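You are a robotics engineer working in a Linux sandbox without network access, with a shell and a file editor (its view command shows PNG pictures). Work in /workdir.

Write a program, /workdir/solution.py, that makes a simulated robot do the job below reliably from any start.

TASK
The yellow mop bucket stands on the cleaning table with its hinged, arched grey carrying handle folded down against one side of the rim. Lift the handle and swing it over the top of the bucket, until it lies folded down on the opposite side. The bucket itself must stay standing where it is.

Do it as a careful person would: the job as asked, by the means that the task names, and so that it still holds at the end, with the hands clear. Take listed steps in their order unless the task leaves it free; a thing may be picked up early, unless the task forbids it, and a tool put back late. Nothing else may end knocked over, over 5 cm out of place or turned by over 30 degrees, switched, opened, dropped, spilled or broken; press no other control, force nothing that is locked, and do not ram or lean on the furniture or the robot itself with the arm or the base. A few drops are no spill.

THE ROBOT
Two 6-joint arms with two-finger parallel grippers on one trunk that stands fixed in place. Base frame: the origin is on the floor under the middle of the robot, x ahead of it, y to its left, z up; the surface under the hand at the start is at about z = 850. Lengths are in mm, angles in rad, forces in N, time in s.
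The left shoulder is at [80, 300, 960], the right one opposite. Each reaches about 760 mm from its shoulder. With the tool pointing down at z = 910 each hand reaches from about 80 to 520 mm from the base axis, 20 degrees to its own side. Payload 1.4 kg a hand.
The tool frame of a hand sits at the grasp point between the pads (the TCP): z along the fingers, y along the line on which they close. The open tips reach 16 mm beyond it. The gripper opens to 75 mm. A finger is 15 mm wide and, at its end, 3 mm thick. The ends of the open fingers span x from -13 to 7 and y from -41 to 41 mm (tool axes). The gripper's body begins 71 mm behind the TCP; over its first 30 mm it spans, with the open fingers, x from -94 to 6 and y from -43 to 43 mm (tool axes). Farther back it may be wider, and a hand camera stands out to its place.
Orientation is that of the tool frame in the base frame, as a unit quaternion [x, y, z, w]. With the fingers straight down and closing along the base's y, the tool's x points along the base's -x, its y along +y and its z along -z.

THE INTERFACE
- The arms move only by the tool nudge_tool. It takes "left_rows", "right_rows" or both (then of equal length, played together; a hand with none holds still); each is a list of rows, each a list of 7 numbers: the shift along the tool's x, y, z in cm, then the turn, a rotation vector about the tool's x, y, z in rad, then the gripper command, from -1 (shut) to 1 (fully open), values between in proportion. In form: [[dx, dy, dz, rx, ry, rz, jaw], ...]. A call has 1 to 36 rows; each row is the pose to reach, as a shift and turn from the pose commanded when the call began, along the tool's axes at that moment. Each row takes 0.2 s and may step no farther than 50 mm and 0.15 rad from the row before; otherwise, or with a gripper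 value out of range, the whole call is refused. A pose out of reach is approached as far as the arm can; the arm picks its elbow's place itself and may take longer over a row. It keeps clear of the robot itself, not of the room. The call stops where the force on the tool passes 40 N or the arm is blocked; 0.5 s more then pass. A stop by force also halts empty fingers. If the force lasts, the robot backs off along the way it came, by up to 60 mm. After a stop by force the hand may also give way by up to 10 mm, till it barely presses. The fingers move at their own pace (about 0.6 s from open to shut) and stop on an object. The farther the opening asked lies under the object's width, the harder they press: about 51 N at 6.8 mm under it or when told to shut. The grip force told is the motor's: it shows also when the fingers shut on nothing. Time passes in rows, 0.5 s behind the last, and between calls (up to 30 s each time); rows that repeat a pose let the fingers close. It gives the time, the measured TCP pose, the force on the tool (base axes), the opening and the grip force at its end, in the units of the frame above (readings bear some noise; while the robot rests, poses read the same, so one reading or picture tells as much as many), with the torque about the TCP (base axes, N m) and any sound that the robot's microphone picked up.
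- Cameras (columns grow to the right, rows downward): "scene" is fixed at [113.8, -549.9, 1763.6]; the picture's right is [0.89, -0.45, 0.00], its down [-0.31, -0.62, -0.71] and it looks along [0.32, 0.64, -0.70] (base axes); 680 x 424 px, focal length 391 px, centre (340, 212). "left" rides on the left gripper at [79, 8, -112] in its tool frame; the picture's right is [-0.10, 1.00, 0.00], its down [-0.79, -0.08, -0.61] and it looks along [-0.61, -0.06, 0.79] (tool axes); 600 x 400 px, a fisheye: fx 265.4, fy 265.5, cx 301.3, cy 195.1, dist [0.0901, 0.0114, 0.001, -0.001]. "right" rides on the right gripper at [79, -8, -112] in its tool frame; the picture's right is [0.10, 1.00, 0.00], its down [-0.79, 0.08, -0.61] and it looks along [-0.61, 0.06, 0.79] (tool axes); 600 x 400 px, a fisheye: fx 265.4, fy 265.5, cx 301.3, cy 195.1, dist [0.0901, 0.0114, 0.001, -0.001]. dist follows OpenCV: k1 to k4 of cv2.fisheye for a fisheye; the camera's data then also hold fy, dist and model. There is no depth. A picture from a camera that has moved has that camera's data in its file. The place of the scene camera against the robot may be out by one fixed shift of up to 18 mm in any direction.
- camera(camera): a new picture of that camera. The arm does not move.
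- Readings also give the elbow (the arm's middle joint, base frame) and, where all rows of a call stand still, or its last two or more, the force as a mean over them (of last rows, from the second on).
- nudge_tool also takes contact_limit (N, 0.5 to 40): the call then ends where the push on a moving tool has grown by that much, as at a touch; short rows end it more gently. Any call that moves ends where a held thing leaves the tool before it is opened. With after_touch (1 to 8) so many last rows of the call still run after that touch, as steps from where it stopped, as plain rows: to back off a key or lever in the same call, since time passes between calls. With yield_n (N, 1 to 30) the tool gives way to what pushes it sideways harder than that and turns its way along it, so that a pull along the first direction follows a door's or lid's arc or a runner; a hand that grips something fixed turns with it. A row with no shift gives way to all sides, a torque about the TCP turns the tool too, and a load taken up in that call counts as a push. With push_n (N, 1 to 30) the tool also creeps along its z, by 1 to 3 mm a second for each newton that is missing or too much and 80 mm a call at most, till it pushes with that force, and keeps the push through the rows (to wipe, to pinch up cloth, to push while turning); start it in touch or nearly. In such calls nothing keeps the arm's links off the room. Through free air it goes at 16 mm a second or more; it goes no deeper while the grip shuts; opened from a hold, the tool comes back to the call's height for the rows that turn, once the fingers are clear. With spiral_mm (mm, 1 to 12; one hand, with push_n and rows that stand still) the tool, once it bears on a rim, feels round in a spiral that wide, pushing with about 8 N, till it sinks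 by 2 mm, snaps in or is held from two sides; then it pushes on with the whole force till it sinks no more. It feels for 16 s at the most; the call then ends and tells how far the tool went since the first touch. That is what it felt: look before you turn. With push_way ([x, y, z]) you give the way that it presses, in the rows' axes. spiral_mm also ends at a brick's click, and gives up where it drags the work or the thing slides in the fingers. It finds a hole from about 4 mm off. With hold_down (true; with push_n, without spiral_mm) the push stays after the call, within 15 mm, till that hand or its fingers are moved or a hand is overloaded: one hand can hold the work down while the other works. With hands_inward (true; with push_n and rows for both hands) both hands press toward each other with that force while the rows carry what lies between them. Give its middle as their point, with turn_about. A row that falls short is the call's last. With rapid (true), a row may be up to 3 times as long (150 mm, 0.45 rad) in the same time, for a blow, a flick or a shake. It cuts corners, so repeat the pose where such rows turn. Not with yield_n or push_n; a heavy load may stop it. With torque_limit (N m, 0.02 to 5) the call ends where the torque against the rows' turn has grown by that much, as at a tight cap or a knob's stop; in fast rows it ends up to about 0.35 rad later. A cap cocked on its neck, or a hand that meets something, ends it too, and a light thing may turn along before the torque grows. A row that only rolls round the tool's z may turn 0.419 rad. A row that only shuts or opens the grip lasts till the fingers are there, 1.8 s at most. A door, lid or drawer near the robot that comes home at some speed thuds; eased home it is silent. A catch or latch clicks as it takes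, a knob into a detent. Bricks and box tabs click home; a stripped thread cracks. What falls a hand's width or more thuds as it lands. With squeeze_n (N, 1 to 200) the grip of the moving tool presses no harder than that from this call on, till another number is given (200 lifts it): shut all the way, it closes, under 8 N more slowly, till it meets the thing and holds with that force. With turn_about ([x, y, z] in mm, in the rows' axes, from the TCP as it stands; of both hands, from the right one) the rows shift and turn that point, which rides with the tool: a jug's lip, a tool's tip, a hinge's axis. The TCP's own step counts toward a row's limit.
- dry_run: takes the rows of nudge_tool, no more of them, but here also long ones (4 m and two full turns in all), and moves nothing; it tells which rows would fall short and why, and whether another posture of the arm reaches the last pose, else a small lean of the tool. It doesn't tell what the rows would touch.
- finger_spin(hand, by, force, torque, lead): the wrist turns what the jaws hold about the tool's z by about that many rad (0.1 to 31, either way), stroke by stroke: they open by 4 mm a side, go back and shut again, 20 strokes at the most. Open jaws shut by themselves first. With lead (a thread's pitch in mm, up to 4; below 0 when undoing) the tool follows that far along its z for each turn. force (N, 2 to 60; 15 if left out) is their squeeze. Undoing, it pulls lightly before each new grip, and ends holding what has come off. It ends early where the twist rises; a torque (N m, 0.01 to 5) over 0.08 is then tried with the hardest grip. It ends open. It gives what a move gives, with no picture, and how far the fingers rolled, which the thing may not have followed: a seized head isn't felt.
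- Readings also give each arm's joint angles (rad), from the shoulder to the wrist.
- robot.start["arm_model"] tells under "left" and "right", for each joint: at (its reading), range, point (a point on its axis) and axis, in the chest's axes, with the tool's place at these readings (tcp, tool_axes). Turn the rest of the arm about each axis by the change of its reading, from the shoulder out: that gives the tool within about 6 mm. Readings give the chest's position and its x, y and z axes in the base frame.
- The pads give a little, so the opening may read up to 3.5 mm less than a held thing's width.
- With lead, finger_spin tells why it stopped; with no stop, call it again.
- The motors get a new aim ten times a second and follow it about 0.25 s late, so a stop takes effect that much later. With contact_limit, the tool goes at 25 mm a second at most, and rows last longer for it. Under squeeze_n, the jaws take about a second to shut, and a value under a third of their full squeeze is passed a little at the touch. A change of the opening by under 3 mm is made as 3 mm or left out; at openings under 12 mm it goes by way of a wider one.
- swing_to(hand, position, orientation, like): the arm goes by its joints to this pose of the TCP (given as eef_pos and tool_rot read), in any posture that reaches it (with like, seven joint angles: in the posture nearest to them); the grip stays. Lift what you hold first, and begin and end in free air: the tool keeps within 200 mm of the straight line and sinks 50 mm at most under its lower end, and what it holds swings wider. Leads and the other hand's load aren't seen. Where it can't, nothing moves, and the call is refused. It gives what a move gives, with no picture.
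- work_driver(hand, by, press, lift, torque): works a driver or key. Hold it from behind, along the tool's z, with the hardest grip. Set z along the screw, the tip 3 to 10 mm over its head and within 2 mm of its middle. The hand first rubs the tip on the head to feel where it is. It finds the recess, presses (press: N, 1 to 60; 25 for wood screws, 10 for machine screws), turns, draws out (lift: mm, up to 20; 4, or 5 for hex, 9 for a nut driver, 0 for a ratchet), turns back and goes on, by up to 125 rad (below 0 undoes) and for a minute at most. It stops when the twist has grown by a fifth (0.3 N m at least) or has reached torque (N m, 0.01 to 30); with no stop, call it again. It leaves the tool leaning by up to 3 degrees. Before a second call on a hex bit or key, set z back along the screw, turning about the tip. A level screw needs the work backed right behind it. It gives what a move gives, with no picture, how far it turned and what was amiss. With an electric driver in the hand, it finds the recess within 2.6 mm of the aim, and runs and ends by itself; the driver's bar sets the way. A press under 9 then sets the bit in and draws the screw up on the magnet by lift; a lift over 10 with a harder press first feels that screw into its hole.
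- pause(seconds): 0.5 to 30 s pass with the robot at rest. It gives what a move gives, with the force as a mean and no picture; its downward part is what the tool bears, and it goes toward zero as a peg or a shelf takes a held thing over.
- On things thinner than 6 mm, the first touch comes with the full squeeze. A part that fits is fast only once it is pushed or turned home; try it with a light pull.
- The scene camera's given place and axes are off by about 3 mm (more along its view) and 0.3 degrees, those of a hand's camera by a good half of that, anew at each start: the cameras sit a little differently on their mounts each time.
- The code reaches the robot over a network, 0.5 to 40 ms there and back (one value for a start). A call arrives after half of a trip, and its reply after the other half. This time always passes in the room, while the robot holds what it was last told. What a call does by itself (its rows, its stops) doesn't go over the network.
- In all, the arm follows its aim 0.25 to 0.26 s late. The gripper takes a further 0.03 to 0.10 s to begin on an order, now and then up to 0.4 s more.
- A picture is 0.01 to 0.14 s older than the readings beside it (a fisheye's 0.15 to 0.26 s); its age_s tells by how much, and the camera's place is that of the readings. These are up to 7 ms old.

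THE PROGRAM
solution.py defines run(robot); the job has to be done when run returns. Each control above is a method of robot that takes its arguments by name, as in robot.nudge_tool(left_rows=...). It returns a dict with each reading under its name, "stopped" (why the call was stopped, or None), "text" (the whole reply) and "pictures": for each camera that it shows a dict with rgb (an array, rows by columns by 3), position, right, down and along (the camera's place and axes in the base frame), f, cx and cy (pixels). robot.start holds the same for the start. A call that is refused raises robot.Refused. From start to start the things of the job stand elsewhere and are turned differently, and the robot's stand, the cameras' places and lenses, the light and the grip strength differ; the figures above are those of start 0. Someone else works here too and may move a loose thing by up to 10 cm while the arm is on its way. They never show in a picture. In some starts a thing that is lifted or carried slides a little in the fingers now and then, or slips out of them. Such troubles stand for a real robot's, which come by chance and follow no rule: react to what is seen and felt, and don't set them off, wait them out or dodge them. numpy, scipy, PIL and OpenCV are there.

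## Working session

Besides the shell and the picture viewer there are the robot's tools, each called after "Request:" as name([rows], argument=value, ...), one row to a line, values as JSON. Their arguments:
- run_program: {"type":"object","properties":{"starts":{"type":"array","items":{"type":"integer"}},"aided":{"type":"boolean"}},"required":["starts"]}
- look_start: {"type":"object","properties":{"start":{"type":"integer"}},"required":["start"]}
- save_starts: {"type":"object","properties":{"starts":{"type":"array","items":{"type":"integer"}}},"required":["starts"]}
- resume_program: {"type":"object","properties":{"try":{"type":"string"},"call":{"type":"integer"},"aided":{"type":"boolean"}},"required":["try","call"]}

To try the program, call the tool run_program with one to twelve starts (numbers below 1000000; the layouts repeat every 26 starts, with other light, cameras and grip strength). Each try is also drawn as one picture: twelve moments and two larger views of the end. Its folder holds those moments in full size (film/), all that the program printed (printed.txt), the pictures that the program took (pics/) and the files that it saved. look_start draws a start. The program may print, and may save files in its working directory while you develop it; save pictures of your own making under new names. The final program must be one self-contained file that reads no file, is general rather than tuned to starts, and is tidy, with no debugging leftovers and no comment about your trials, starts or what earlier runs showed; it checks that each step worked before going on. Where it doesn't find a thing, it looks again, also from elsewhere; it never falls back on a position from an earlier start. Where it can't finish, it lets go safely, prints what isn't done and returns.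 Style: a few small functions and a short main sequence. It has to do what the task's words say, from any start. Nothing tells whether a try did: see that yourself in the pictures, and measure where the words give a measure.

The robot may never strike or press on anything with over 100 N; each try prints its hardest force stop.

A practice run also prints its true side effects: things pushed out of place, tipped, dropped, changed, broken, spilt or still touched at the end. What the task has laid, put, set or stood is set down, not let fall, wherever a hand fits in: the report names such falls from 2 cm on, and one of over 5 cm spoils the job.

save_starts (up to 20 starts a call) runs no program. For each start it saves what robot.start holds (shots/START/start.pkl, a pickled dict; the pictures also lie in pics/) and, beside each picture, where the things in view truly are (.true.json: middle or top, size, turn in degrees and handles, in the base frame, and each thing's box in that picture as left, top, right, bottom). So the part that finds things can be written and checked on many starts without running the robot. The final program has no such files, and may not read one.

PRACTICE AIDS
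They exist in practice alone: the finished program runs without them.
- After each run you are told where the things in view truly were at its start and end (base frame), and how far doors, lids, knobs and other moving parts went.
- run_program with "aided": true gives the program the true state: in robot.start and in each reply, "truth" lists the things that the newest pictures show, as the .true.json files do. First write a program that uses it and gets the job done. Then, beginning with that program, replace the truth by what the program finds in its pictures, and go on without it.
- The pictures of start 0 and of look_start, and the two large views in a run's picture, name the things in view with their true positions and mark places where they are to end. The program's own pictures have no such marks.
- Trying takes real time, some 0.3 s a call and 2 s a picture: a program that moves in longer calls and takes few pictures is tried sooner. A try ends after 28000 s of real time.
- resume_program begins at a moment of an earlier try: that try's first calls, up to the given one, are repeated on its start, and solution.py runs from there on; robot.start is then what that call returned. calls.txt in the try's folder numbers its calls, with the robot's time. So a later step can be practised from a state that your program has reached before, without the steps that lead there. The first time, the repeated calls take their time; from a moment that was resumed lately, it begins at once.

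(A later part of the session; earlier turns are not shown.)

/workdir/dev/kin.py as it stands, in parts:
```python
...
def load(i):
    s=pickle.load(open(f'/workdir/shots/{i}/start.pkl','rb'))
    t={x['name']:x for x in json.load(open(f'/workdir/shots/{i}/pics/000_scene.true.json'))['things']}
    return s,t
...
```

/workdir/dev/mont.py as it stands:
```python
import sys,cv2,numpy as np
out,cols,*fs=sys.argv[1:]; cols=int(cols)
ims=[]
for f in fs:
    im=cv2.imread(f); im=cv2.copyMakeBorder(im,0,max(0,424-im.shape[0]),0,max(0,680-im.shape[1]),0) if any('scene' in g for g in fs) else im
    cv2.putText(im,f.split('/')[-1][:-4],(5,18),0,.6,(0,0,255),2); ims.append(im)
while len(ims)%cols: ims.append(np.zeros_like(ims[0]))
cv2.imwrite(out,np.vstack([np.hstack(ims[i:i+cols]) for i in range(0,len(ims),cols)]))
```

View /tmp/z.png

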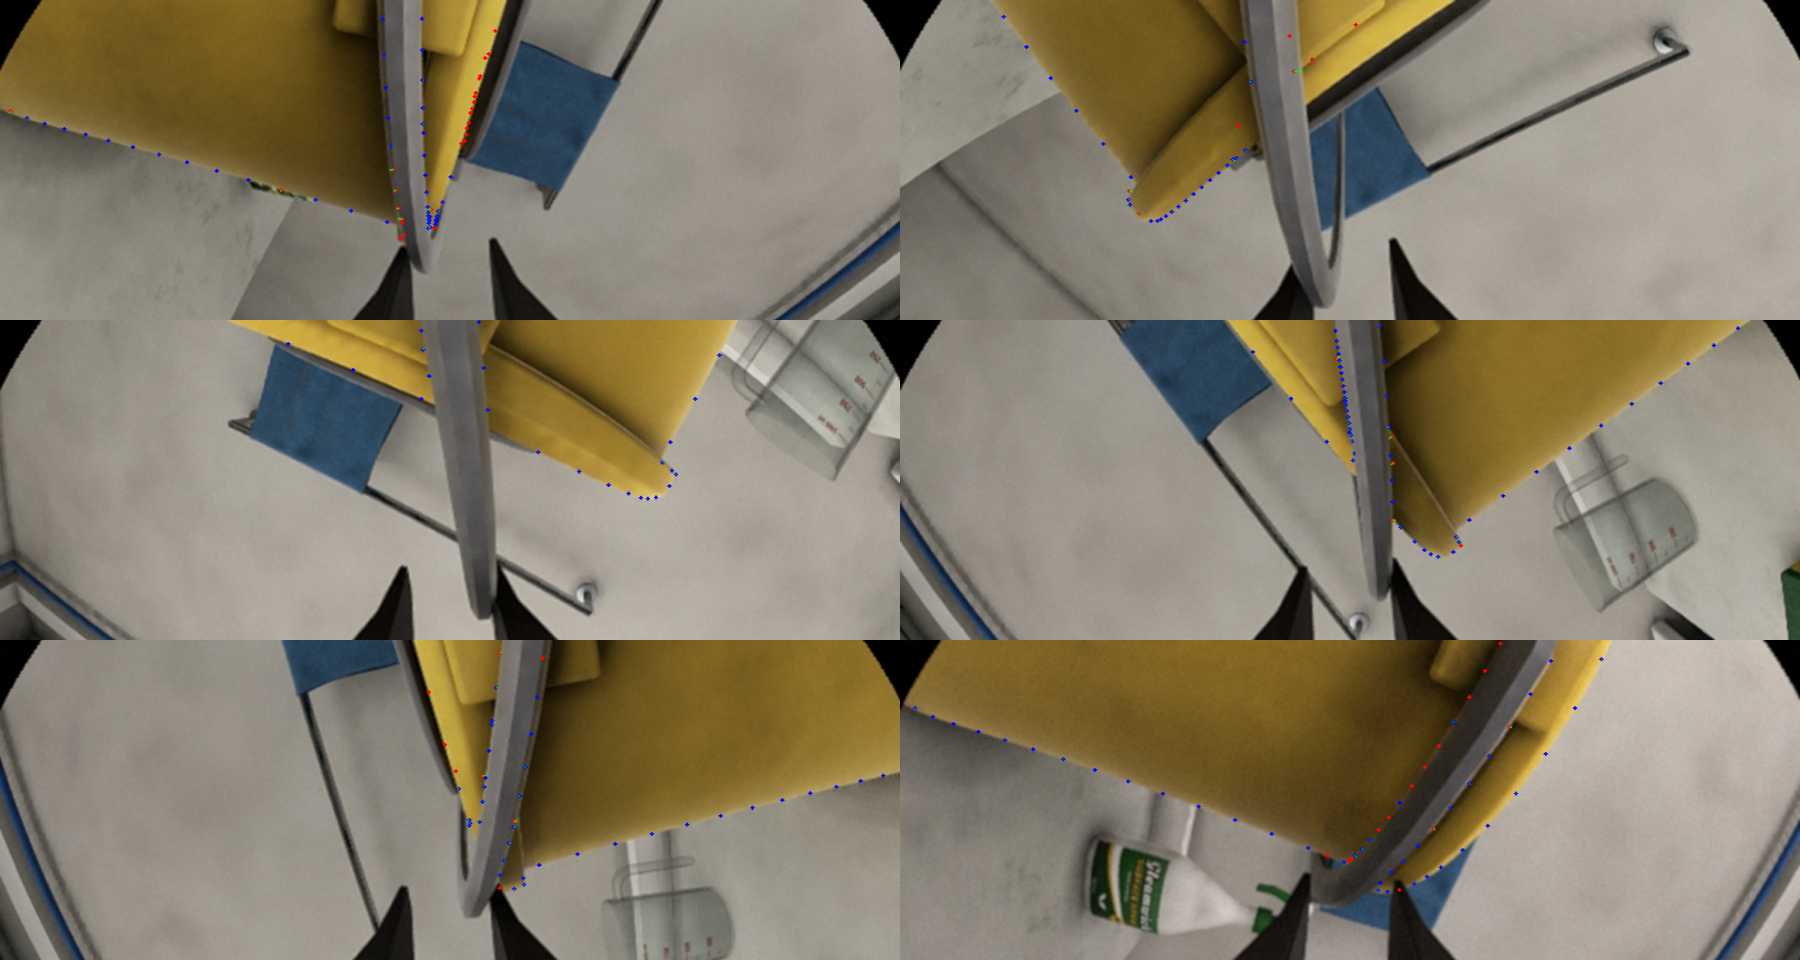

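```bash
cd /workdir && ls dev runs && cat dev/core.py
```

```text
dev:
calib.py
calib2.py
chk.py
core.py
e1.py
e2.py
explib.py
hook.py
kin.py
mont.py
reach.py
reach2.py
rect.py
shape.json
shape2.json
showdbg.py
t1.py
tips.py
vis.py
zoom.py

runs:
003_start0
004_start0
005_start0
006_start1
006_start18
006_start21
006_start7
"""Swing the mop bucket's carrying handle over the top and lay it down on the other side.

One hand, pointing along the hinge axis, takes the handle loosely between its fingers near the
front hinge and rolls over with it. A model of the bucket is fitted to the scene picture to plan
this, and to the hand's own pictures to keep the fingertips between the rim and the handle's edge.

Bucket frame: origin in the middle of the hinge axis, x along it away from the robot, z up.
The handle's angle is 0 upright and positive toward the robot's right. Lengths are in mm.
"""
import cv2
import numpy as np
from scipy.ndimage import map_coordinates
from scipy.spatial.transform import Rotation

TABLE_Z = 850.0
HINGE_HEIGHT = 246.0
FOLDED = np.radians(93)
FINGER_TIP = 16.0           # beyond the TCP
CAGE_RADIUS = 85.0          # where the fingers meet the handle, from the hinge axis
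CAGE_OPENING = 30.0
CLEAR, BESIDE_RIM, DEEP = -205.0, -155.0, -130.0    # the fingertips' x in the bucket frame
OVERHEAD = 130.0            # the hand comes and goes this far above the hinge
YELLOW, GREY, HANDLE = 1, 2, 3


class Trouble(Exception):
    """A step did not work."""


def turn(axis, angle):
    return Rotation.from_rotvec(np.eye(3)["xyz".index(axis)] * angle).as_matrix()


# ---------------------------------------------------------------- the bucket's shape

def tube(profile, angles, centre=(0, 0, 0)):
    """Grid of points on stacked ellipses, each given as (half length, half width, height)."""
    a, b, z = np.array(profile, float).T[:, :, None]
    return np.stack([a * np.cos(angles), b * np.sin(angles), z + 0 * angles], -1) + centre


def box(centre, half):
    a, b, z = half[0] * 2 ** 0.5, half[1] * 2 ** 0.5, half[2]
    return tube([(0, 0, -z), (a, b, -z), (a, b, z), (0, 0, z)], np.pi * np.arange(0.25, 2.3, 0.5), centre)


def bucket_shape(angle):
    """The bucket, its wringer and (unless the angle is None) its handle, as (grid, label) pairs."""
    full = np.linspace(0, 2 * np.pi, 65)
    foot = -HINGE_HEIGHT
    wall = np.linspace((155.5, 114.5, foot + 4), (177, 130, 9), 14)
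    lip = [(188, 136.5, 9), (188, 136.5, 19), (186, 134.5, 21), (177, 130, 21)]
    body = [(0, 0, foot), (151, 110.5, foot), *wall, *lip, *(wall[::-2] - (3, 3, 0)), (0, 0, foot + 3)]
    cone = np.linspace((62, 62, -91), (104.5, 104.5, 38), 6)
    wringer = [(0, 0, -91), *cone, (111.5, 111.5, 38), (111.5, 111.5, 43), (78, 78, 43), (0, 0, 43)]
    parts = [(tube(body, full), YELLOW), (box((-188, 0, 3), (5, 15, 13)), YELLOW),
             (tube(wringer, full[::2], (64, 0, 0)), GREY), (box((180, 0, 30), (15, 22, 10)), GREY),
             (box((64, 110, 30), (25, 17, 10)), GREY), (box((64, -110, 30), (25, 17, 10)), GREY)]
    if angle is not None:
        section = [(185, 133.5, -2.5), (202, 149, -2.5), (202, 149, 2.5), (185, 133.5, 2.5), (185, 133.5, -2.5)]
        parts.append((tube(section, np.linspace(0, np.pi, 49)) @ turn("x", angle + np.pi / 2).T, HANDLE))
    return parts


# ---------------------------------------------------------------- seeing

class View:
    """A picture with its camera and the measures of yellow that the fit needs."""

    def __init__(self, picture):
        self.camera = picture
        self.place = np.array(picture["position"])
        rgb = cv2.GaussianBlur(picture["rgb"].astype(np.float32), (0, 0), 0.8)
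        grey = rgb[(rgb.min(-1) > 70) & (rgb.min(-1) > 0.75 * rgb.max(-1))].mean(0)
        self.rgb = rgb = rgb * (grey.mean() / grey)
        warm = rgb[..., :2].min(-1)
        self.chroma = np.maximum(warm - rgb[..., 2], 0)
        self.yellow = self.chroma / (warm + rgb[..., 2] + 15)
        self.bright = rgb.max(-1)

    def project(self, points):
        c = self.camera
        q = (points - self.place) @ np.array([c["right"], c["down"], c["along"]]).T
        if c.get("model") == "fisheye":
            r = np.linalg.norm(q[..., :2], axis=-1) + 1e-9
            t = np.arctan2(r, q[..., 2])
            scale = t * np.polyval([*c["dist"][::-1], 1], t * t) / r
        else:
            scale = 1 / q[..., 2]
        return q[..., :2] * scale[..., None] * (c["f"], c.get("fy", c["f"])) + (c["cx"], c["cy"])


def sample(image, pixels, order=1, outside=np.nan):
    return map_coordinates(image, [pixels[..., 1], pixels[..., 0]], order=order, cval=outside)


def render(view, shape, axes, origin):
    """A picture of the shape's labels, and the edges along which its surfaces turn away."""
    quads, edges = [], []
    for grid, label in shape:
        grid = grid @ axes.T + origin
        px = view.project(grid)
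        rays = (grid[:-1, :-1] + grid[1:, 1:]) / 2 - view.place
        depth = np.linalg.norm(rays, axis=-1)
        facing = (np.cross(grid[:-1, 1:] - grid[1:, :-1], grid[1:, 1:] - grid[:-1, :-1]) * rays).sum(-1) < 0
        shown = facing & (rays @ view.camera["along"] > 0.3 * depth)
        corners = np.stack([px[:-1, :-1], px[:-1, 1:], px[1:, 1:], px[1:, :-1]], 2)[shown]
        quads += [(d, c, label) for d, c in zip(depth[shown], np.int32(np.round(corners * 16)))]
        for axis, (di, dj) in enumerate([(0, 1), (1, 0)]):
            i, j = np.nonzero(facing != np.roll(facing, 1, axis))
            edges.append((grid[i, j], grid[i + di, j + dj], np.full(len(i), label)))
    labels = np.zeros(view.bright.shape, np.uint8)
    for _, corners, label in sorted(quads, key=lambda quad: -quad[0]):
        cv2.fillConvexPoly(labels, corners, label, shift=4)
    return labels, [np.concatenate(column) for column in zip(*edges)]


def outline(view, shape, axes, origin):
    """Points on the border of the visible yellow, their pixels and their normals out of it."""
    labels, (a, b, own) = render(view, shape, axes, origin)
    points = (a + b) / 2
    px, step = view.project(points), view.project(b) - view.project(a)
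    length = np.linalg.norm(step, axis=1) + 1e-9
    normals = step[:, ::-1] * (1, -1) / length[:, None]
    before, behind = (sample(labels, px + s * normals, 0, 255) for s in (-2, 2))
    keep = ((before == YELLOW) != (behind == YELLOW)) & ((before == own) | (behind == own))
    keep &= (np.maximum(before, behind) < 255) & (length > 1.5)
    normals *= np.where(before == YELLOW, 1, -1)[:, None]
    return points[keep], px[keep], normals[keep]


def best_shift(view, px, normals, reach):
    """The shift in the picture that best lays an outline on the yellow's border."""
    mask = cv2.GaussianBlur(np.float32(view.yellow > 0.17), (0, 0), 3)
    steps = np.arange(-reach, reach + 1, 4)
    shifts = np.stack(np.meshgrid(steps, steps), -1).reshape(-1, 1, 2)
    inner, outer = (sample(mask, px + s * normals + shifts, 0, 0) for s in (-5, 5))
    return shifts[(inner - outer).sum(1).argmax(), 0]


def border_offsets(view, px, normals, reach):
    """How far along each normal the yellow ends (nan if it doesn't, or at a black gripper)."""
    steps = np.arange(-reach - 4, reach + 5.0)
    lines = px[:, None] + steps[:, None] * normals[:, None]
    yellow, chroma, bright = (sample(image, lines) for image in (view.yellow, view.chroma, view.bright))
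    drop = chroma[:, 2:-4] - chroma[:, 4:-2]
    before, peak, behind = drop[:, :-2], drop[:, 1:-1], drop[:, 2:]
    inner, outer = yellow[:, 1:-7], yellow[:, 7:-1]
    border = (peak >= before) & (peak > behind) & (inner > outer + 0.13) & (inner > 2 * outer) & (outer < 0.2)
    offsets = steps[4:-4] + 0.5 * (before - behind) / np.minimum(before + behind - 2 * peak, -1e-6)
    nearest = np.arange(len(px)), np.where(border, abs(offsets), np.inf).argmin(1)
    return np.where((border & (bright[:, 7:-1] > 50))[nearest], offsets[nearest], np.nan)


def fit(view, shape, axes, origin, pivot, spread, searches):
    """Moves the shape onto the picture; returns its axes, its origin and the share of its outline found.

    spread: the doubt in its turn about the pivot (3 values) and in its shift (3 values).
    searches: the reaches, in pixels, of the coarse searches that come first.
    """
    moved, share = np.zeros(6), 0.0
    stiffness = np.diag(1 / np.square(spread))
    for step, reach in enumerate([*searches, 20, 14, 10, 8, 6, 4, 4, 3, 3]):
        points, px, normals = outline(view, shape, axes, origin)
        if len(points) < 20:
            return axes, origin, 0.0
        if step < len(searches):
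            offsets, scale = normals @ best_shift(view, px, normals, reach), 8.0
            weights = np.full(len(px), scale ** -2)
        else:
            offsets, scale = border_offsets(view, px, normals, reach), reach / 3
            hidden = np.isnan(offsets) & (sample(view.bright, px + 3 * normals) < 60)
            share = (abs(offsets) < 1.2).sum() / max(30, (~hidden).sum())
            weights = np.nan_to_num(scale ** 2 / (scale ** 2 + offsets ** 2) ** 2)
        slopes = np.stack([((view.project(points + 0.1 * e) - px) * normals).sum(1) / 0.1 for e in np.eye(3)], 1)
        jacobian = np.c_[np.cross(points - pivot, slopes), slopes]
        change = np.linalg.solve(jacobian.T * weights @ jacobian + stiffness,
                                 jacobian.T * weights @ np.nan_to_num(offsets) - stiffness @ moved)
        rotation = Rotation.from_rotvec(change[:3]).as_matrix()
        axes, origin = rotation @ axes, pivot + rotation @ (origin - pivot) + change[3:]
        pivot, moved = pivot + change[3:], moved + change
    return axes, origin, share


def handle_cover(view, axes, origin, angle):
    """Where a handle at this angle would hide yellow: the share that is hidden, and the pixel count."""
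    bare, _ = render(view, bucket_shape(None), axes, origin)
    full, _ = render(view, bucket_shape(angle), axes, origin)
    strip = cv2.erode(np.uint8((bare == YELLOW) & (full == HANDLE)), np.ones((3, 3))) > 0
    strip &= (view.bright > 50) | (view.yellow > 0.25)
    return (view.yellow[strip] < 0.2).sum() / max(1, strip.sum()), strip.sum()


def locate(view):
    """The bucket's axes and origin in a scene picture, and the side of its handle (1 right, -1 left)."""
    middle = np.array([550.0, 0.0, TABLE_Z + HINGE_HEIGHT])
    spread = (0.005, 0.005, 0.4, 300, 300, 8)
    fits = [fit(view, bucket_shape(None), turn("z", yaw), middle, middle, spread, (140, 40, 16))
            for yaw in (-0.6, 0.0, 0.6)]
    axes, origin, _ = max(fits, key=lambda f: f[2])
    side = 1 if axes[:, 1] @ (view.place - origin) < 0 else -1
    if handle_cover(view, axes, origin, side * FOLDED)[0] < 0.5:
        side = -side
    axes, origin, share = fit(view, bucket_shape(side * FOLDED), axes, origin, origin, spread, ())
    return turn("z", np.arctan2(axes[1, 0], axes[0, 0])), np.r_[origin[:2], middle[2]], side, share


# ---------------------------------------------------------------- planning

def joint_angles(hand, position, axes):
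    """The arm's joint angles for this TCP pose, and the room (rad) that they leave to their limits."""
    mirror = 1 if hand == "left" else -1
    upper, fore = 264.0, 252.2
    wrist = position - axes @ (44.7, 0, 166) - (60, 300 * mirror, 960)
    heading = np.arctan2(wrist[1], wrist[0])
    wrist, axes = turn("z", -heading) @ wrist, turn("z", -heading) @ axes
    yaw, pitch = np.arcsin(axes[1, 2]), np.arctan2(-axes[2, 2], axes[0, 2])
    roll = np.arctan2(axes[1, 0], axes[1, 1])
    out, up = wrist[0] - 20 - 74.2 * np.cos(pitch), wrist[2] + 74.2 * np.sin(pitch)
    bend = np.arccos(np.clip((out ** 2 + up ** 2 - upper ** 2 - fore ** 2) / (2 * upper * fore), -1, 1))
    rise = np.arctan2(up, out) + np.arctan2(fore * np.sin(bend), upper + fore * np.cos(bend))
    angles = np.array([-mirror * heading, np.pi / 2 - rise, 0, bend + 0.24, pitch + rise - bend - 0.24,
                       np.pi / 2 + mirror * yaw, -mirror * roll])
    low = np.array([-2.58, -1.53, -9, 0.45, -1.53, 0.04, -2.05])
    high = np.array([3.01, 2.05, 9, 3.05, 1.53, 3.1, 2.05])
    return angles, np.minimum(angles - low, high - angles).min()


def cage_pose(axes, origin, lean, angle, depth, lift=0.0):
    """TCP pose with the fingertips at this depth and a finger on each side of a handle at this angle."""
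    tool = axes @ turn("z", lean) @ turn("x", angle) @ turn("y", np.pi / 2)
    tip = origin + axes @ turn("x", angle) @ (depth, 0, CAGE_RADIUS) + (0, 0, lift)
    return tip - FINGER_TIP * tool[:, 2], tool


def depth_at(angle):
    """The fingers reach deep round the handle above the bucket, but only up to the rim beside it."""
    return np.interp(abs(angle), np.radians([35, 52]), [DEEP, BESIDE_RIM])


def choose_arm(axes, origin):
    """The hand, and the tool's lean off the hinge axis, that leave the joints most room in the swing."""
    stations = [(angle, depth_at(angle)) for angle in np.linspace(-FOLDED, FOLDED, 13)]
    stations += [(angle, CLEAR, lift) for angle in (-FOLDED, FOLDED) for lift in (0, OVERHEAD)]

    def room(hand, lean):
        return min(joint_angles(hand, *cage_pose(axes, origin, lean, *s))[1] for s in stations)

    options = [(hand, lean) for hand in ("left", "right") for lean in np.radians(np.arange(-20, 21, 4))]
    hand, lean = max(options, key=lambda option: min(room(*option), 0.3) - 0.5 * abs(option[1]))
    return hand, lean, room(hand, lean)


# ---------------------------------------------------------------- moving

class Arm:
    """One arm and its latest readings."""

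    def __init__(self, robot, hand):
        self.robot, self.hand, self.opening = robot, hand, robot.start[hand + "_grip_width"]
        self.take(robot.start)

    def take(self, reply):
        self.position = np.array(reply[self.hand + "_eef_pos"])
        self.axes = Rotation.from_quat(reply[self.hand + "_tool_rot"]).as_matrix()
        if reply["stopped"]:
            raise Trouble(f"the {self.hand} arm was stopped: {reply['stopped']}")

    def tip(self):
        return self.position + FINGER_TIP * self.axes[:, 2]

    def follow(self, poses):
        """Plays TCP poses, one a row."""
        jaw = float(np.clip(self.opening / 37.5 - 1, -1, 1))
        rows = [[*((position - self.position) @ self.axes / 10).tolist(),
                 *Rotation.from_matrix(self.axes.T @ axes).as_rotvec().tolist(), jaw] for position, axes in poses]
        self.take(self.robot.nudge_tool(**{self.hand + "_rows": rows}))

    def line(self, position, axes, step=15.0):
        rotation = Rotation.from_matrix(self.axes.T @ axes).as_rotvec()
        count = int(max(np.linalg.norm(position - self.position) / step, np.linalg.norm(rotation) / 0.08)) + 1
        self.follow([(self.position + (position - self.position) * s,
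                      self.axes @ Rotation.from_rotvec(rotation * s).as_matrix())
                     for s in np.linspace(0, 1, min(count, 36) + 1)[1:]])

    def settle(self, position, axes, step=15.0):
        """Goes to a pose and takes out what the soft joints leave over."""
        self.line(position, axes, step)
        for _ in range(4):
            miss = position - self.position
            if np.linalg.norm(miss) < 2:
                break
            self.line(self.position + 0.7 * miss, self.axes)

    def swing(self, position, axes):
        self.take(self.robot.swing_to(hand=self.hand, position=position.tolist(),
                                      orientation=Rotation.from_matrix(axes).as_quat().tolist(),
                                      like=joint_angles(self.hand, position, axes)[0].tolist()))

    def park(self):
        """Folds the arm up on its own side, turned away from the bucket."""
        mirror = 1 if self.hand == "left" else -1
        heading = turn("z", 0.7 * mirror)
        self.swing(heading @ (380, 0, 0) + (60, 300 * mirror, 1250), heading @ turn("y", np.pi / 2))

    def rise(self):
        """Draws the hand up and back from the table, where it starts."""
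        self.line(np.array([290, self.position[1] * 1.12, self.position[2] + 90]), self.axes, 25)


# ---------------------------------------------------------------- the job

def picture(robot, camera):
    return View(robot.camera(camera=camera)["pictures"][camera])


class Swing:
    """One arm's way round the bucket. origin is the hinge's place as this arm reads it just now."""

    def __init__(self, arm, axes, origin, lean):
        self.arm, self.axes, self.origin, self.lean = arm, axes, origin, lean
        self.seen_axes = axes

    def pose(self, angle, depth=None, lift=0.0):
        return cage_pose(self.axes, self.origin, self.lean, angle, depth_at(angle) if depth is None else depth, lift)

    def look(self, angle, searches=(24,)):
        view, tip = picture(self.arm.robot, self.arm.hand), self.arm.tip()
        guess = tip + self.seen_axes @ self.axes.T @ (self.origin - tip)
        axes, origin, share = fit(view, bucket_shape(angle), self.seen_axes, guess, tip, (0.06,) * 3 + (12,) * 3 if len(searches) > 1 else (0.015,) * 3 + (2,) * 3, searches)
        new = tip + self.axes @ axes.T @ (origin - tip)
        print("  look", np.degrees(angle or 0).round(), "share %.2f" % share, "shift", ((new - self.origin) @ self.axes).round(1), "tip", ((tip - origin) @ axes).round(1),
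              "rot", np.degrees(Rotation.from_matrix(axes @ self.axes.T).as_rotvec()).round(1), [tuple(np.round(handle_cover(view, axes, origin, s * FOLDED), 2).tolist()) for s in (1, -1)])
        if share > 0.5:
            self.origin, self.seen_axes = new, axes

    def arc(self, start, end):
        count = int(abs(end - start) / 0.05) + 1
        self.arm.follow([self.pose(a) for a in np.linspace(start, end, count + 1)[1:]])
        print("  arc", np.degrees(end).round(), ((self.arm.position - self.pose(end)[0]) @ self.axes).round(1))


def run(robot):
    arms = {hand: Arm(robot, hand) for hand in ("left", "right")}
    for arm in arms.values():
        arm.rise()
        arm.park()
    axes, origin, side, share = locate(picture(robot, "scene"))
    hand, lean, room = choose_arm(axes, origin)
    print(origin.round(), side, share, hand, np.degrees(lean), room)
    arm = arms[hand]
    way = Swing(arm, axes, origin, lean)
    start = side * FOLDED
    arm.swing(*way.pose(start, CLEAR, OVERHEAD))
    arm.opening = CAGE_OPENING
    arm.line(*way.pose(start, CLEAR, OVERHEAD))
    way.look(start, (72, 24))
    arm.settle(*way.pose(start, CLEAR))
    way.look(start)
    arm.settle(*way.pose(start, BESIDE_RIM - 20), 8)
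    way.look(start)
    arm.settle(*way.pose(start), 5)
    way.look(start)
    marks = np.radians([93, 80, 68, 55, 30, 0, -30, -48, -58, -68, -80, -93]) * side
    for a, b in zip(marks, marks[1:]):
        way.arc(a, b)
        way.look(np.clip(b + np.sign(b) * 0.147, -FOLDED, FOLDED))
        if abs(b) < 0.01:
            picture(robot, "scene")
    arm.settle(*way.pose(-start, CLEAR), 8)
    way.look(-start)
    arm.line(*way.pose(-start, CLEAR, OVERHEAD))
    arm.park()
    print(locate(picture(robot, "scene"))[1:])
```

```bash
cd /workdir && cat dev/hook.py && cat dev/calib2.py && cat dev/shape2.json && cat dev/t1.py && cat dev/tips.py
```

```text
_run = run
def run(robot):
    import pickle
    log=[robot.start]
    class W:
        start=robot.start; Refused=robot.Refused
        def __getattr__(s,n):
            def f(**k):
                r=getattr(robot,n)(**k); log.append(r)
                for t in r.get('truth',[]) or []:
                    if t['name']=='mop bucket handle' and n=='camera': print('     truth #%d'%(len(log)-1),k['camera'],t['now'],t['pivot'],t['axis'][1])
                return r
            return f
    try: _run(W())
    finally: pickle.dump(log,open('log.pkl','wb'))
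import sys,glob,json,pickle
import core, kin
from core import *
np.set_printoptions(precision=1,suppress=True,linewidth=200)
SH=dict(a0=155.5,b0=114.5,r0=4,a1=177,b1=130,zl=9,zt=21,ar=188,br=136.5,ch=2,cz=2,cw=64,Rw=111.5,zw=43,Rb=62,zb=-91,Rt=104.5,A=193.5,B=141.2,w=8.5,t=3.2,lu=192,lw=17,l0=-15,l1=17,tabv=127,tabu=64,tabw=25,tabz=40,bl=0.)
def shape(p,angle):
    g=type('g',(),p); full=np.linspace(0,2*np.pi,65); foot=-246
    wall=np.linspace((g.a0,g.b0,foot+4),(g.a1,g.b1,g.zl),14)
    lip=[(g.ar-g.bl,g.br-g.bl,g.zl),(g.ar,g.br,g.zt-g.cz),(g.ar-g.ch,g.br-g.ch,g.zt),(g.a1,g.b1,g.zt)]
    body=[(0,0,foot),(g.a0-g.r0,g.b0-g.r0,foot),*wall,*lip,*(wall[::-2]-(3,3,0)),(0,0,foot+3)]
    cone=np.linspace((g.Rb,g.Rb,g.zb),(g.Rt,g.Rt,g.zw-5),6)
    wr=[(0,0,g.zb),*cone,(g.Rw,g.Rw,g.zw-5),(g.Rw,g.Rw,g.zw),(78,78,g.zw),(0,0,g.zw)]
    parts=[(tube(body,full),YELLOW),(box((-g.lu+6,0,(g.l0+g.l1)/2),(6,g.lw,(g.l1-g.l0)/2)),YELLOW),(tube(wr,full[::2],(g.cw,0,0)),GREY),(box((180,0,30),(15,22,10)),GREY)]
    parts+=[(box((g.tabu,s*(g.tabv-17),g.tabz-10),(g.tabw,17,10)),GREY) for s in(1,-1)]
    if angle is not None:
        sec=[(g.A+g.w*np.cos(a),g.B+g.w*np.cos(a),g.t*np.sin(a)) for a in full[::8]]
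        parts.append((tube(sec,np.linspace(0,np.pi,65))@turn('x',angle+np.pi/2).T,HANDLE))
    return parts
def load(files):
    V=[]
    def add(name,c,t,hand=None):
        h=t['mop bucket handle']; ax=h['axis']; Rb=turn('z',np.arctan2(ax[1],ax[0])); p=np.array(h['pivot']); v=View(c); del v.rgb
        V.append(dict(name=name,v=v,th=np.radians(h['now']),R=Rb,p=p,R0=Rb,p0=p,piv=p if hand is None else hand[0]+hand[1]@(6,0,15),hand=hand))
    for i in range(26):
        s,t=kin.load(i); add(f's{i}',s['pictures']['scene'],t)
    for f in files:
        log=pickle.load(open(f+'/log.pkl','rb')); tr={}
        for k,r in enumerate(log):
            for x in r.get('truth',[]): tr[x['name']]=x
            if 'clock' in r: last=r
            if k:
                for n,c in r.get('pictures',{}).items():
                    if n!='scene': add(f'{f[8:]}:{k}',c,tr,(np.array(last[n+'_eef_pos']),Rotation.from_quat(last[n+'_tool_rot']).as_matrix()))
    return V
def allpts(parts): return np.concatenate([g.reshape(-1,3) for g,l in parts])
if __name__=='__main__':
    from scipy.spatial import cKDTree
    V=load(sys.argv[1:])
    try: sh=json.load(open('shape2.json'))
    except: sh=dict(SH)
    keys=[k for k in sh if k!='br']
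    prev=None
    for v in V:
        sp=(0.06,)*3+(10,)*3 if v['hand'] else (0.005,)*3+(10,)*3; v['sp']=np.array(sp)
        c=[fit(v['v'],shape(sh,v['th']),v['R'],v['p'],v['piv'],sp,(48,16))]
        if v['hand'] and prev and prev['name'].split(':')[0]==v['name'].split(':')[0]:
            dR=prev['R']@prev['R0'].T; dt=prev['p']-(prev['piv']+dR@(prev['p0']-prev['piv']))
            c.append(fit(v['v'],shape(sh,v['th']),dR@v['R0'],v['piv']+dR@(v['p0']-v['piv'])+dt,v['piv'],(.03,)*3+(5,)*3,()))
        v['R'],v['p'],v['share']=max(c,key=lambda f:f[2]); prev=v
    def step(L,sig):
        nk=len(keys); H=np.zeros((nk+6*len(V),)*2); g=np.zeros(len(H)); tot=[]
        for vi,v in enumerate(V):
            view=v['v']; parts=shape(sh,v['th']); P,m,n=outline(view,parts,v['R'],v['p']); d=border_offsets(view,m,n,L); v['dbg']=(m,n,d)
            ok=~np.isnan(d); P,m,n,d=P[ok],m[ok],n[ok],d[ok]
            G=np.stack([((view.project(P+.1*e)-m)*n).sum(1)/.1 for e in np.eye(3)],1)
            A=allpts(parts); q=(P-v['p'])@v['R']
            if len(q):
                ia=cKDTree(A).query(q,k=12)[1]; mid=(A[ia][:,:,None]+A[ia][:,None])/2; e=np.linalg.norm(mid-q[:,None,None],axis=-1).reshape(len(q),-1).argmin(1); r=np.arange(len(q)); i1,i2=ia[r,e//12],ia[r,e%12]
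            else: i1=i2=np.zeros(0,int)
            J=[]
            for k in keys:
                p2=dict(sh);p2[k]+=1; D=allpts(shape(p2,v['th']))-A; J.append((((D[i1]+D[i2])/2@v['R'].T)*G).sum(1))
            J=np.c_[np.array(J).T,np.cross(P-v['piv'],G),G]
            w=1/(1+(d/sig)**2)**2/sig**2
            idx=np.r_[np.arange(nk),nk+6*vi+np.arange(6)]
            H[np.ix_(idx,idx)]+=J.T@(w[:,None]*J); g[idx]+=J.T@(w*d)
            dR=v['R']@v['R0'].T; e=np.r_[Rotation.from_matrix(dR).as_rotvec(),v['p']-(v['piv']+dR@(v['p0']-v['piv']))]; v['e']=e
            ii=idx[nk:]; H[ii,ii]+=1/v['sp']**2; g[ii]-=e/v['sp']**2; tot.append(np.median(abs(d)) if len(d) else 0)
        for k in range(nk): H[k,k]+=1
        x=np.linalg.solve(H,g)
        for k in range(nk): sh[keys[k]]=round(sh[keys[k]]+x[k],3)
        for vi,v in enumerate(V):
            e=x[nk+6*vi:][:6]; dR=Rotation.from_rotvec(e[:3]).as_matrix(); v['R']=dR@v['R']; v['p']=v['piv']+dR@(v['p']-v['piv'])+e[3:]
        print(L,np.mean(tot[:26]).round(2),np.mean(tot[26:]).round(2),end='; ',flush=True)
    for L,sig in[(8,3),(8,2),(8,2),(6,1.5),(6,1.5),(6,1),(5,1),(5,1),(5,1),(5,1)]: step(L,sig)
    print({k:round(float(x),1) for k,x in sh.items()}); json.dump(sh,open('shape2.json','w'))
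    with open('/tmp/cal.txt','w') as f:
      for v in V[26:]:
        m,n,d=v['dbg']; print(v['name'],np.degrees(v['th']).round(),'true-read',-v['e'][3:]@v['R0'],-np.degrees(v['e'][:3]),'tip',(v['piv']-v['p'])@v['R'],(abs(d)<1.2).sum(),len(d),file=f)
    pickle.dump([(v['name'],v['v'].camera['rgb'],v['dbg']) for v in V],open('/tmp/dbg.pkl','wb'))
{"a0": 154.841, "b0": 114.441, "r0": 3.573, "a1": 176.4, "b1": 129.455, "zl": 9.332, "zt": 21.558, "ar": 186.79, "br": 136.5, "ch": 3.221, "cz": 3.142, "cw": 63.009, "Rw": 110.95, "zw": 42.973, "Rb": 61.135, "zb": -91.221, "Rt": 103.259, "A": 193.657, "B": 140.802, "w": 9.754, "t": 4.252, "lu": 189.596, "lw": 16.279, "l0": -14.589, "l1": 17.07, "tabv": 126.551, "tabu": 62.492, "tabw": 25.788, "tabz": 41.634, "bl": 0.08}import time,kin
from core import *
np.set_printoptions(precision=2,suppress=True,linewidth=200)
s,t=kin.load(0)
for h in ['left','right']:
    a=kin.Arm(s,h)
    for k in range(2):
        q=np.array([.3,.4,1.5,0.2,1.57,0])+np.random.uniform(-.7,.7,6); p,R=a.fk(q); print(q-joint_angles(h,p,R)[0][a.idx])
for i in range(26):
    s,t=kin.load(i); t0=time.time(); v=View(s['pictures']['scene']); A,o,side,share=locate(v); h=t['mop bucket handle']
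    hand,lean,room=choose_arm(A,o)
    print(i,o-h['pivot'],np.degrees(np.arctan2(A[1,0],A[0,0])-np.arctan2(h['axis'][1],h['axis'][0])).round(1),side,round(share,2),round(time.time()-t0,1),hand,round(np.degrees(lean)),round(room,2))
import pickle,glob,sys
from core import *
from scipy.optimize import least_squares
np.set_printoptions(precision=1,suppress=True,linewidth=200)
def tips(pic,last,hand):
    v=View(pic); p=np.array(last[hand+'_eef_pos']); R=Rotation.from_quat(last[hand+'_tool_rot']).as_matrix(); w=last[hand+'_grip_width']
    out=[]
    for s in(-1,1):
        u=v.project(p+R@(3,s*(w/2+1),16)); x0,y0=np.round(u).astype(int)
        g=pic['rgb'][y0-20:y0+20,x0-14:x0+14].mean(-1); g=cv2.resize(g,None,fx=4,fy=4,interpolation=cv2.INTER_CUBIC)
        m=g<(np.median(g[:20])+g.min())/2; n,l=cv2.connectedComponents(m.astype(np.uint8)); k=l.flat[np.argmin(g+1000*(np.arange(160)[:,None]<140))]
        ys,xs=np.nonzero(l==k); y=ys.min(); out.append(np.array([(xs[ys<y+4].mean()+.5)/4-.5+x0-14,y/4-.5+y0-20]))
    r=least_squares(lambda a:np.r_[v.project(p+R@(a[0],a[1]-(w/2+1),a[2]))-out[0],v.project(p+R@(a[0],a[1]+(w/2+1),a[2]))-out[1]],[0,0,16.])
    r2=least_squares(lambda a:np.r_[v.project(p+R@(a[0],a[1]-(w/2+1),16))-out[0],v.project(p+R@(a[0],a[1]+(w/2+1),16))-out[1]],[0,0.])
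    return w,r.x,r2.x
if __name__=='__main__':
  for i in range(0,26,2):
    s=pickle.load(open(f'../shots/{i}/start.pkl','rb'))
    print(i,*tips(s['pictures']['left'],s,'left')[1:],*tips(s['pictures']['right'],s,'right')[1:])
  for f in sorted(glob.glob('../runs/00[56]*/log.pkl')):
    log=pickle.load(open(f,'rb')); h=list(log[8]['pictures'])[0]
    print(f,h,*tips(log[0]['pictures'][h],log[0],h),*tips(log[8]['pictures'][h],log[7],h))
```

```bash
cd /workdir/dev && python3 - <<'E'
import kin, numpy as np
for i in range(26):
    s,t=kin.load(i); c=s['pictures']['scene']; h=t['mop bucket handle']
    print(i,np.round(c['position']),round(c['f']),h['pivot'],np.degrees(np.arctan2(h['axis'][1],h['axis'][0])).round(), [(k,np.round(v.get('middle',v.get('top',[0]))).tolist()) for k,v in t.items() if 'bucket' not in k])
E
cd .. && ls runs/006_start18 runs/006_start18/pics && python3 dev/mont.py /tmp/m.png 2 shots/18/pics/*scene.png $(ls runs/006_start18/pics/*scene.png | sed -n 2p) shots/0/pics/*scene.png shots/7/pics/*scene.png
```

```text
0 [ 114. -550. 1764.] 391 [532.0, 54.0, 1096.0] -12.0 [('sponge', [0]), ('spray bottle', [0]), ('water jug', [0]), ('spray bottle trigger', [0])]
1 [  91. -754. 2046.] 569 [571.0, 22.0, 1096.0] 24.0 [('sponge', [0]), ('spray bottle', [0]), ('water jug', [0]), ('spray bottle trigger', [0])]
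2 [ 190. -594. 1737.] 370 [570.0, 112.0, 1096.0] -9.0 [('sponge', [0]), ('spray bottle', [0]), ('water jug', [0]), ('spray bottle trigger', [0])]
3 [  -3.  881. 1855.] 580 [591.0, 129.0, 1096.0] -5.0 [('sponge', [0]), ('spray bottle', [0]), ('water jug', [0]), ('spray bottle trigger', [0])]
4 [-191. -672. 1980.] 577 [519.0, 76.0, 1096.0] 14.0 [('sponge', [0]), ('spray bottle', [0]), ('water jug', [0]), ('spray bottle trigger', [0])]
5 [ -26. -549. 1686.] 410 [505.0, 34.0, 1096.0] 9.0 [('sponge', [0]), ('spray bottle', [0]), ('water jug', [0]), ('spray bottle trigger', [0])]
6 [  95. -658. 1636.] 381 [529.0, 134.0, 1096.0] 6.0 [('sponge', [0]), ('spray bottle', [0]), ('spray bottle trigger', [0]), ('water jug', [0])]
7 [  20. -540. 1731.] 388 [526.0, 141.0, 1096.0] 12.0 [('sponge', [0]), ('spray bottle', [0]), ('spray bottle trigger', [0])]
8 [ 108. -402. 1842.] 582 [615.0, 39.0, 1096.0] -1.0 [('sponge', [0]), ('spray bottle', [0]), ('water jug', [0]), ('spray bottle trigger', [0])]
9 [ 180.  444. 1854.] 430 [584.0, 47.0, 1096.0] -2.0 [('sponge', [0]), ('spray bottle', [0]), ('water jug', [0]), ('spray bottle trigger', [0])]
10 [  37. -601. 1618.] 389 [579.0, 15.0, 1096.0] 13.0 [('sponge', [0]), ('spray bottle', [0]), ('water jug', [0]), ('spray bottle trigger', [0])]
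11 [ 240.  564. 1778.] 399 [632.0, 53.0, 1096.0] -10.0 [('sponge', [0]), ('spray bottle', [0]), ('water jug', [0]), ('spray bottle trigger', [0])]
12 [-141. -444. 1590.] 418 [588.0, -60.0, 1096.0] 8.0 [('sponge', [0]), ('spray bottle', [0]), ('water jug', [0]), ('spray bottle trigger', [0])]
13 [  76.  551. 1730.] 419 [559.0, 99.0, 1096.0] -9.0 [('sponge', [0]), ('spray bottle', [0]), ('water jug', [0]), ('spray bottle trigger', [0])]
14 [  25.  399. 1815.] 582 [555.0, 44.0, 1096.0] -4.0 [('sponge', [0]), ('spray bottle', [0]), ('water jug', [0]), ('spray bottle trigger', [0])]
15 [  32.  491. 1773.] 424 [532.0, 30.0, 1096.0] -12.0 [('sponge', [0]), ('spray bottle', [0]), ('water jug', [0]), ('spray bottle trigger', [0])]
16 [ -30.  747. 2035.] 582 [526.0, 142.0, 1096.0] -5.0 [('sponge', [0]), ('spray bottle', [0]), ('spray bottle trigger', [0])]
17 [ -76. -548. 1613.] 407 [528.0, 43.0, 1096.0] 20.0 [('sponge', [0]), ('spray bottle', [0]), ('water jug', [0]), ('spray bottle trigger', [0])]
18 [-183.  902. 1758.] 582 [487.0, 89.0, 1096.0] 2.0 [('sponge', [0]), ('spray bottle', [0]), ('water jug', [0]), ('spray bottle trigger', [0])]
19 [ 202. -510. 1845.] 380 [500.0, 144.0, 1096.0] 18.0 [('sponge', [0]), ('spray bottle', [0]), ('spray bottle trigger', [0])]
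20 [ 188. -537. 1780.] 386 [618.0, 22.0, 1096.0] 6.0 [('sponge', [0]), ('spray bottle', [0]), ('water jug', [0]), ('spray bottle trigger', [0])]
21 [  99.  380. 1888.] 582 [579.0, 136.0, 1096.0] -16.0 [('sponge', [0]), ('spray bottle', [0]), ('spray bottle trigger', [0])]
22 [-162. -581. 2065.] 582 [524.0, 59.0, 1096.0] 16.0 [('sponge', [0]), ('spray bottle', [0]), ('water jug', [0]), ('spray bottle trigger', [0])]
23 [-2.000e+00  6.630e+02  2.113e+03] 582 [533.0, 135.0, 1096.0] -3.0 [('sponge', [0]), ('spray bottle', [0]), ('spray bottle trigger', [0])]
24 [   8.  508. 1759.] 422 [502.0, 4.0, 1096.0] -3.0 [('sponge', [0]), ('spray bottle', [0]), ('water jug', [0]), ('spray bottle trigger', [0])]
25 [ 169. -632. 1672.] 373 [593.0, 71.0, 1096.0] 4.0 [('sponge', [0]), ('spray bottle', [0]), ('water jug', [0]), ('spray bottle trigger', [0])]
runs/006_start18:
calls.txt
film
film.png
log.pkl
pics
printed.txt
solution.py

runs/006_start18/pics:
000_left.json
000_left.png
000_right.json
000_right.png
000_scene.json
000_scene.png
006_scene.json
006_scene.png
009_right.json
009_right.png
013_right.json
013_right.png
016_right.json
016_right.png
018_right.json
018_right.png
021_right.json
021_right.png
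023_right.json
023_right.png
025_right.json
025_right.png
028_right.json
028_right.png
030_right.json
030_right.png
031_scene.json
031_scene.png
033_right.json
033_right.png
035_right.json
035_right.png
038_right.json
038_right.png
040_right.json
040_right.png
042_right.json
042_right.png
044_right.json
044_right.png
050_right.json
050_right.png
054_scene.json
054_scene.png
```

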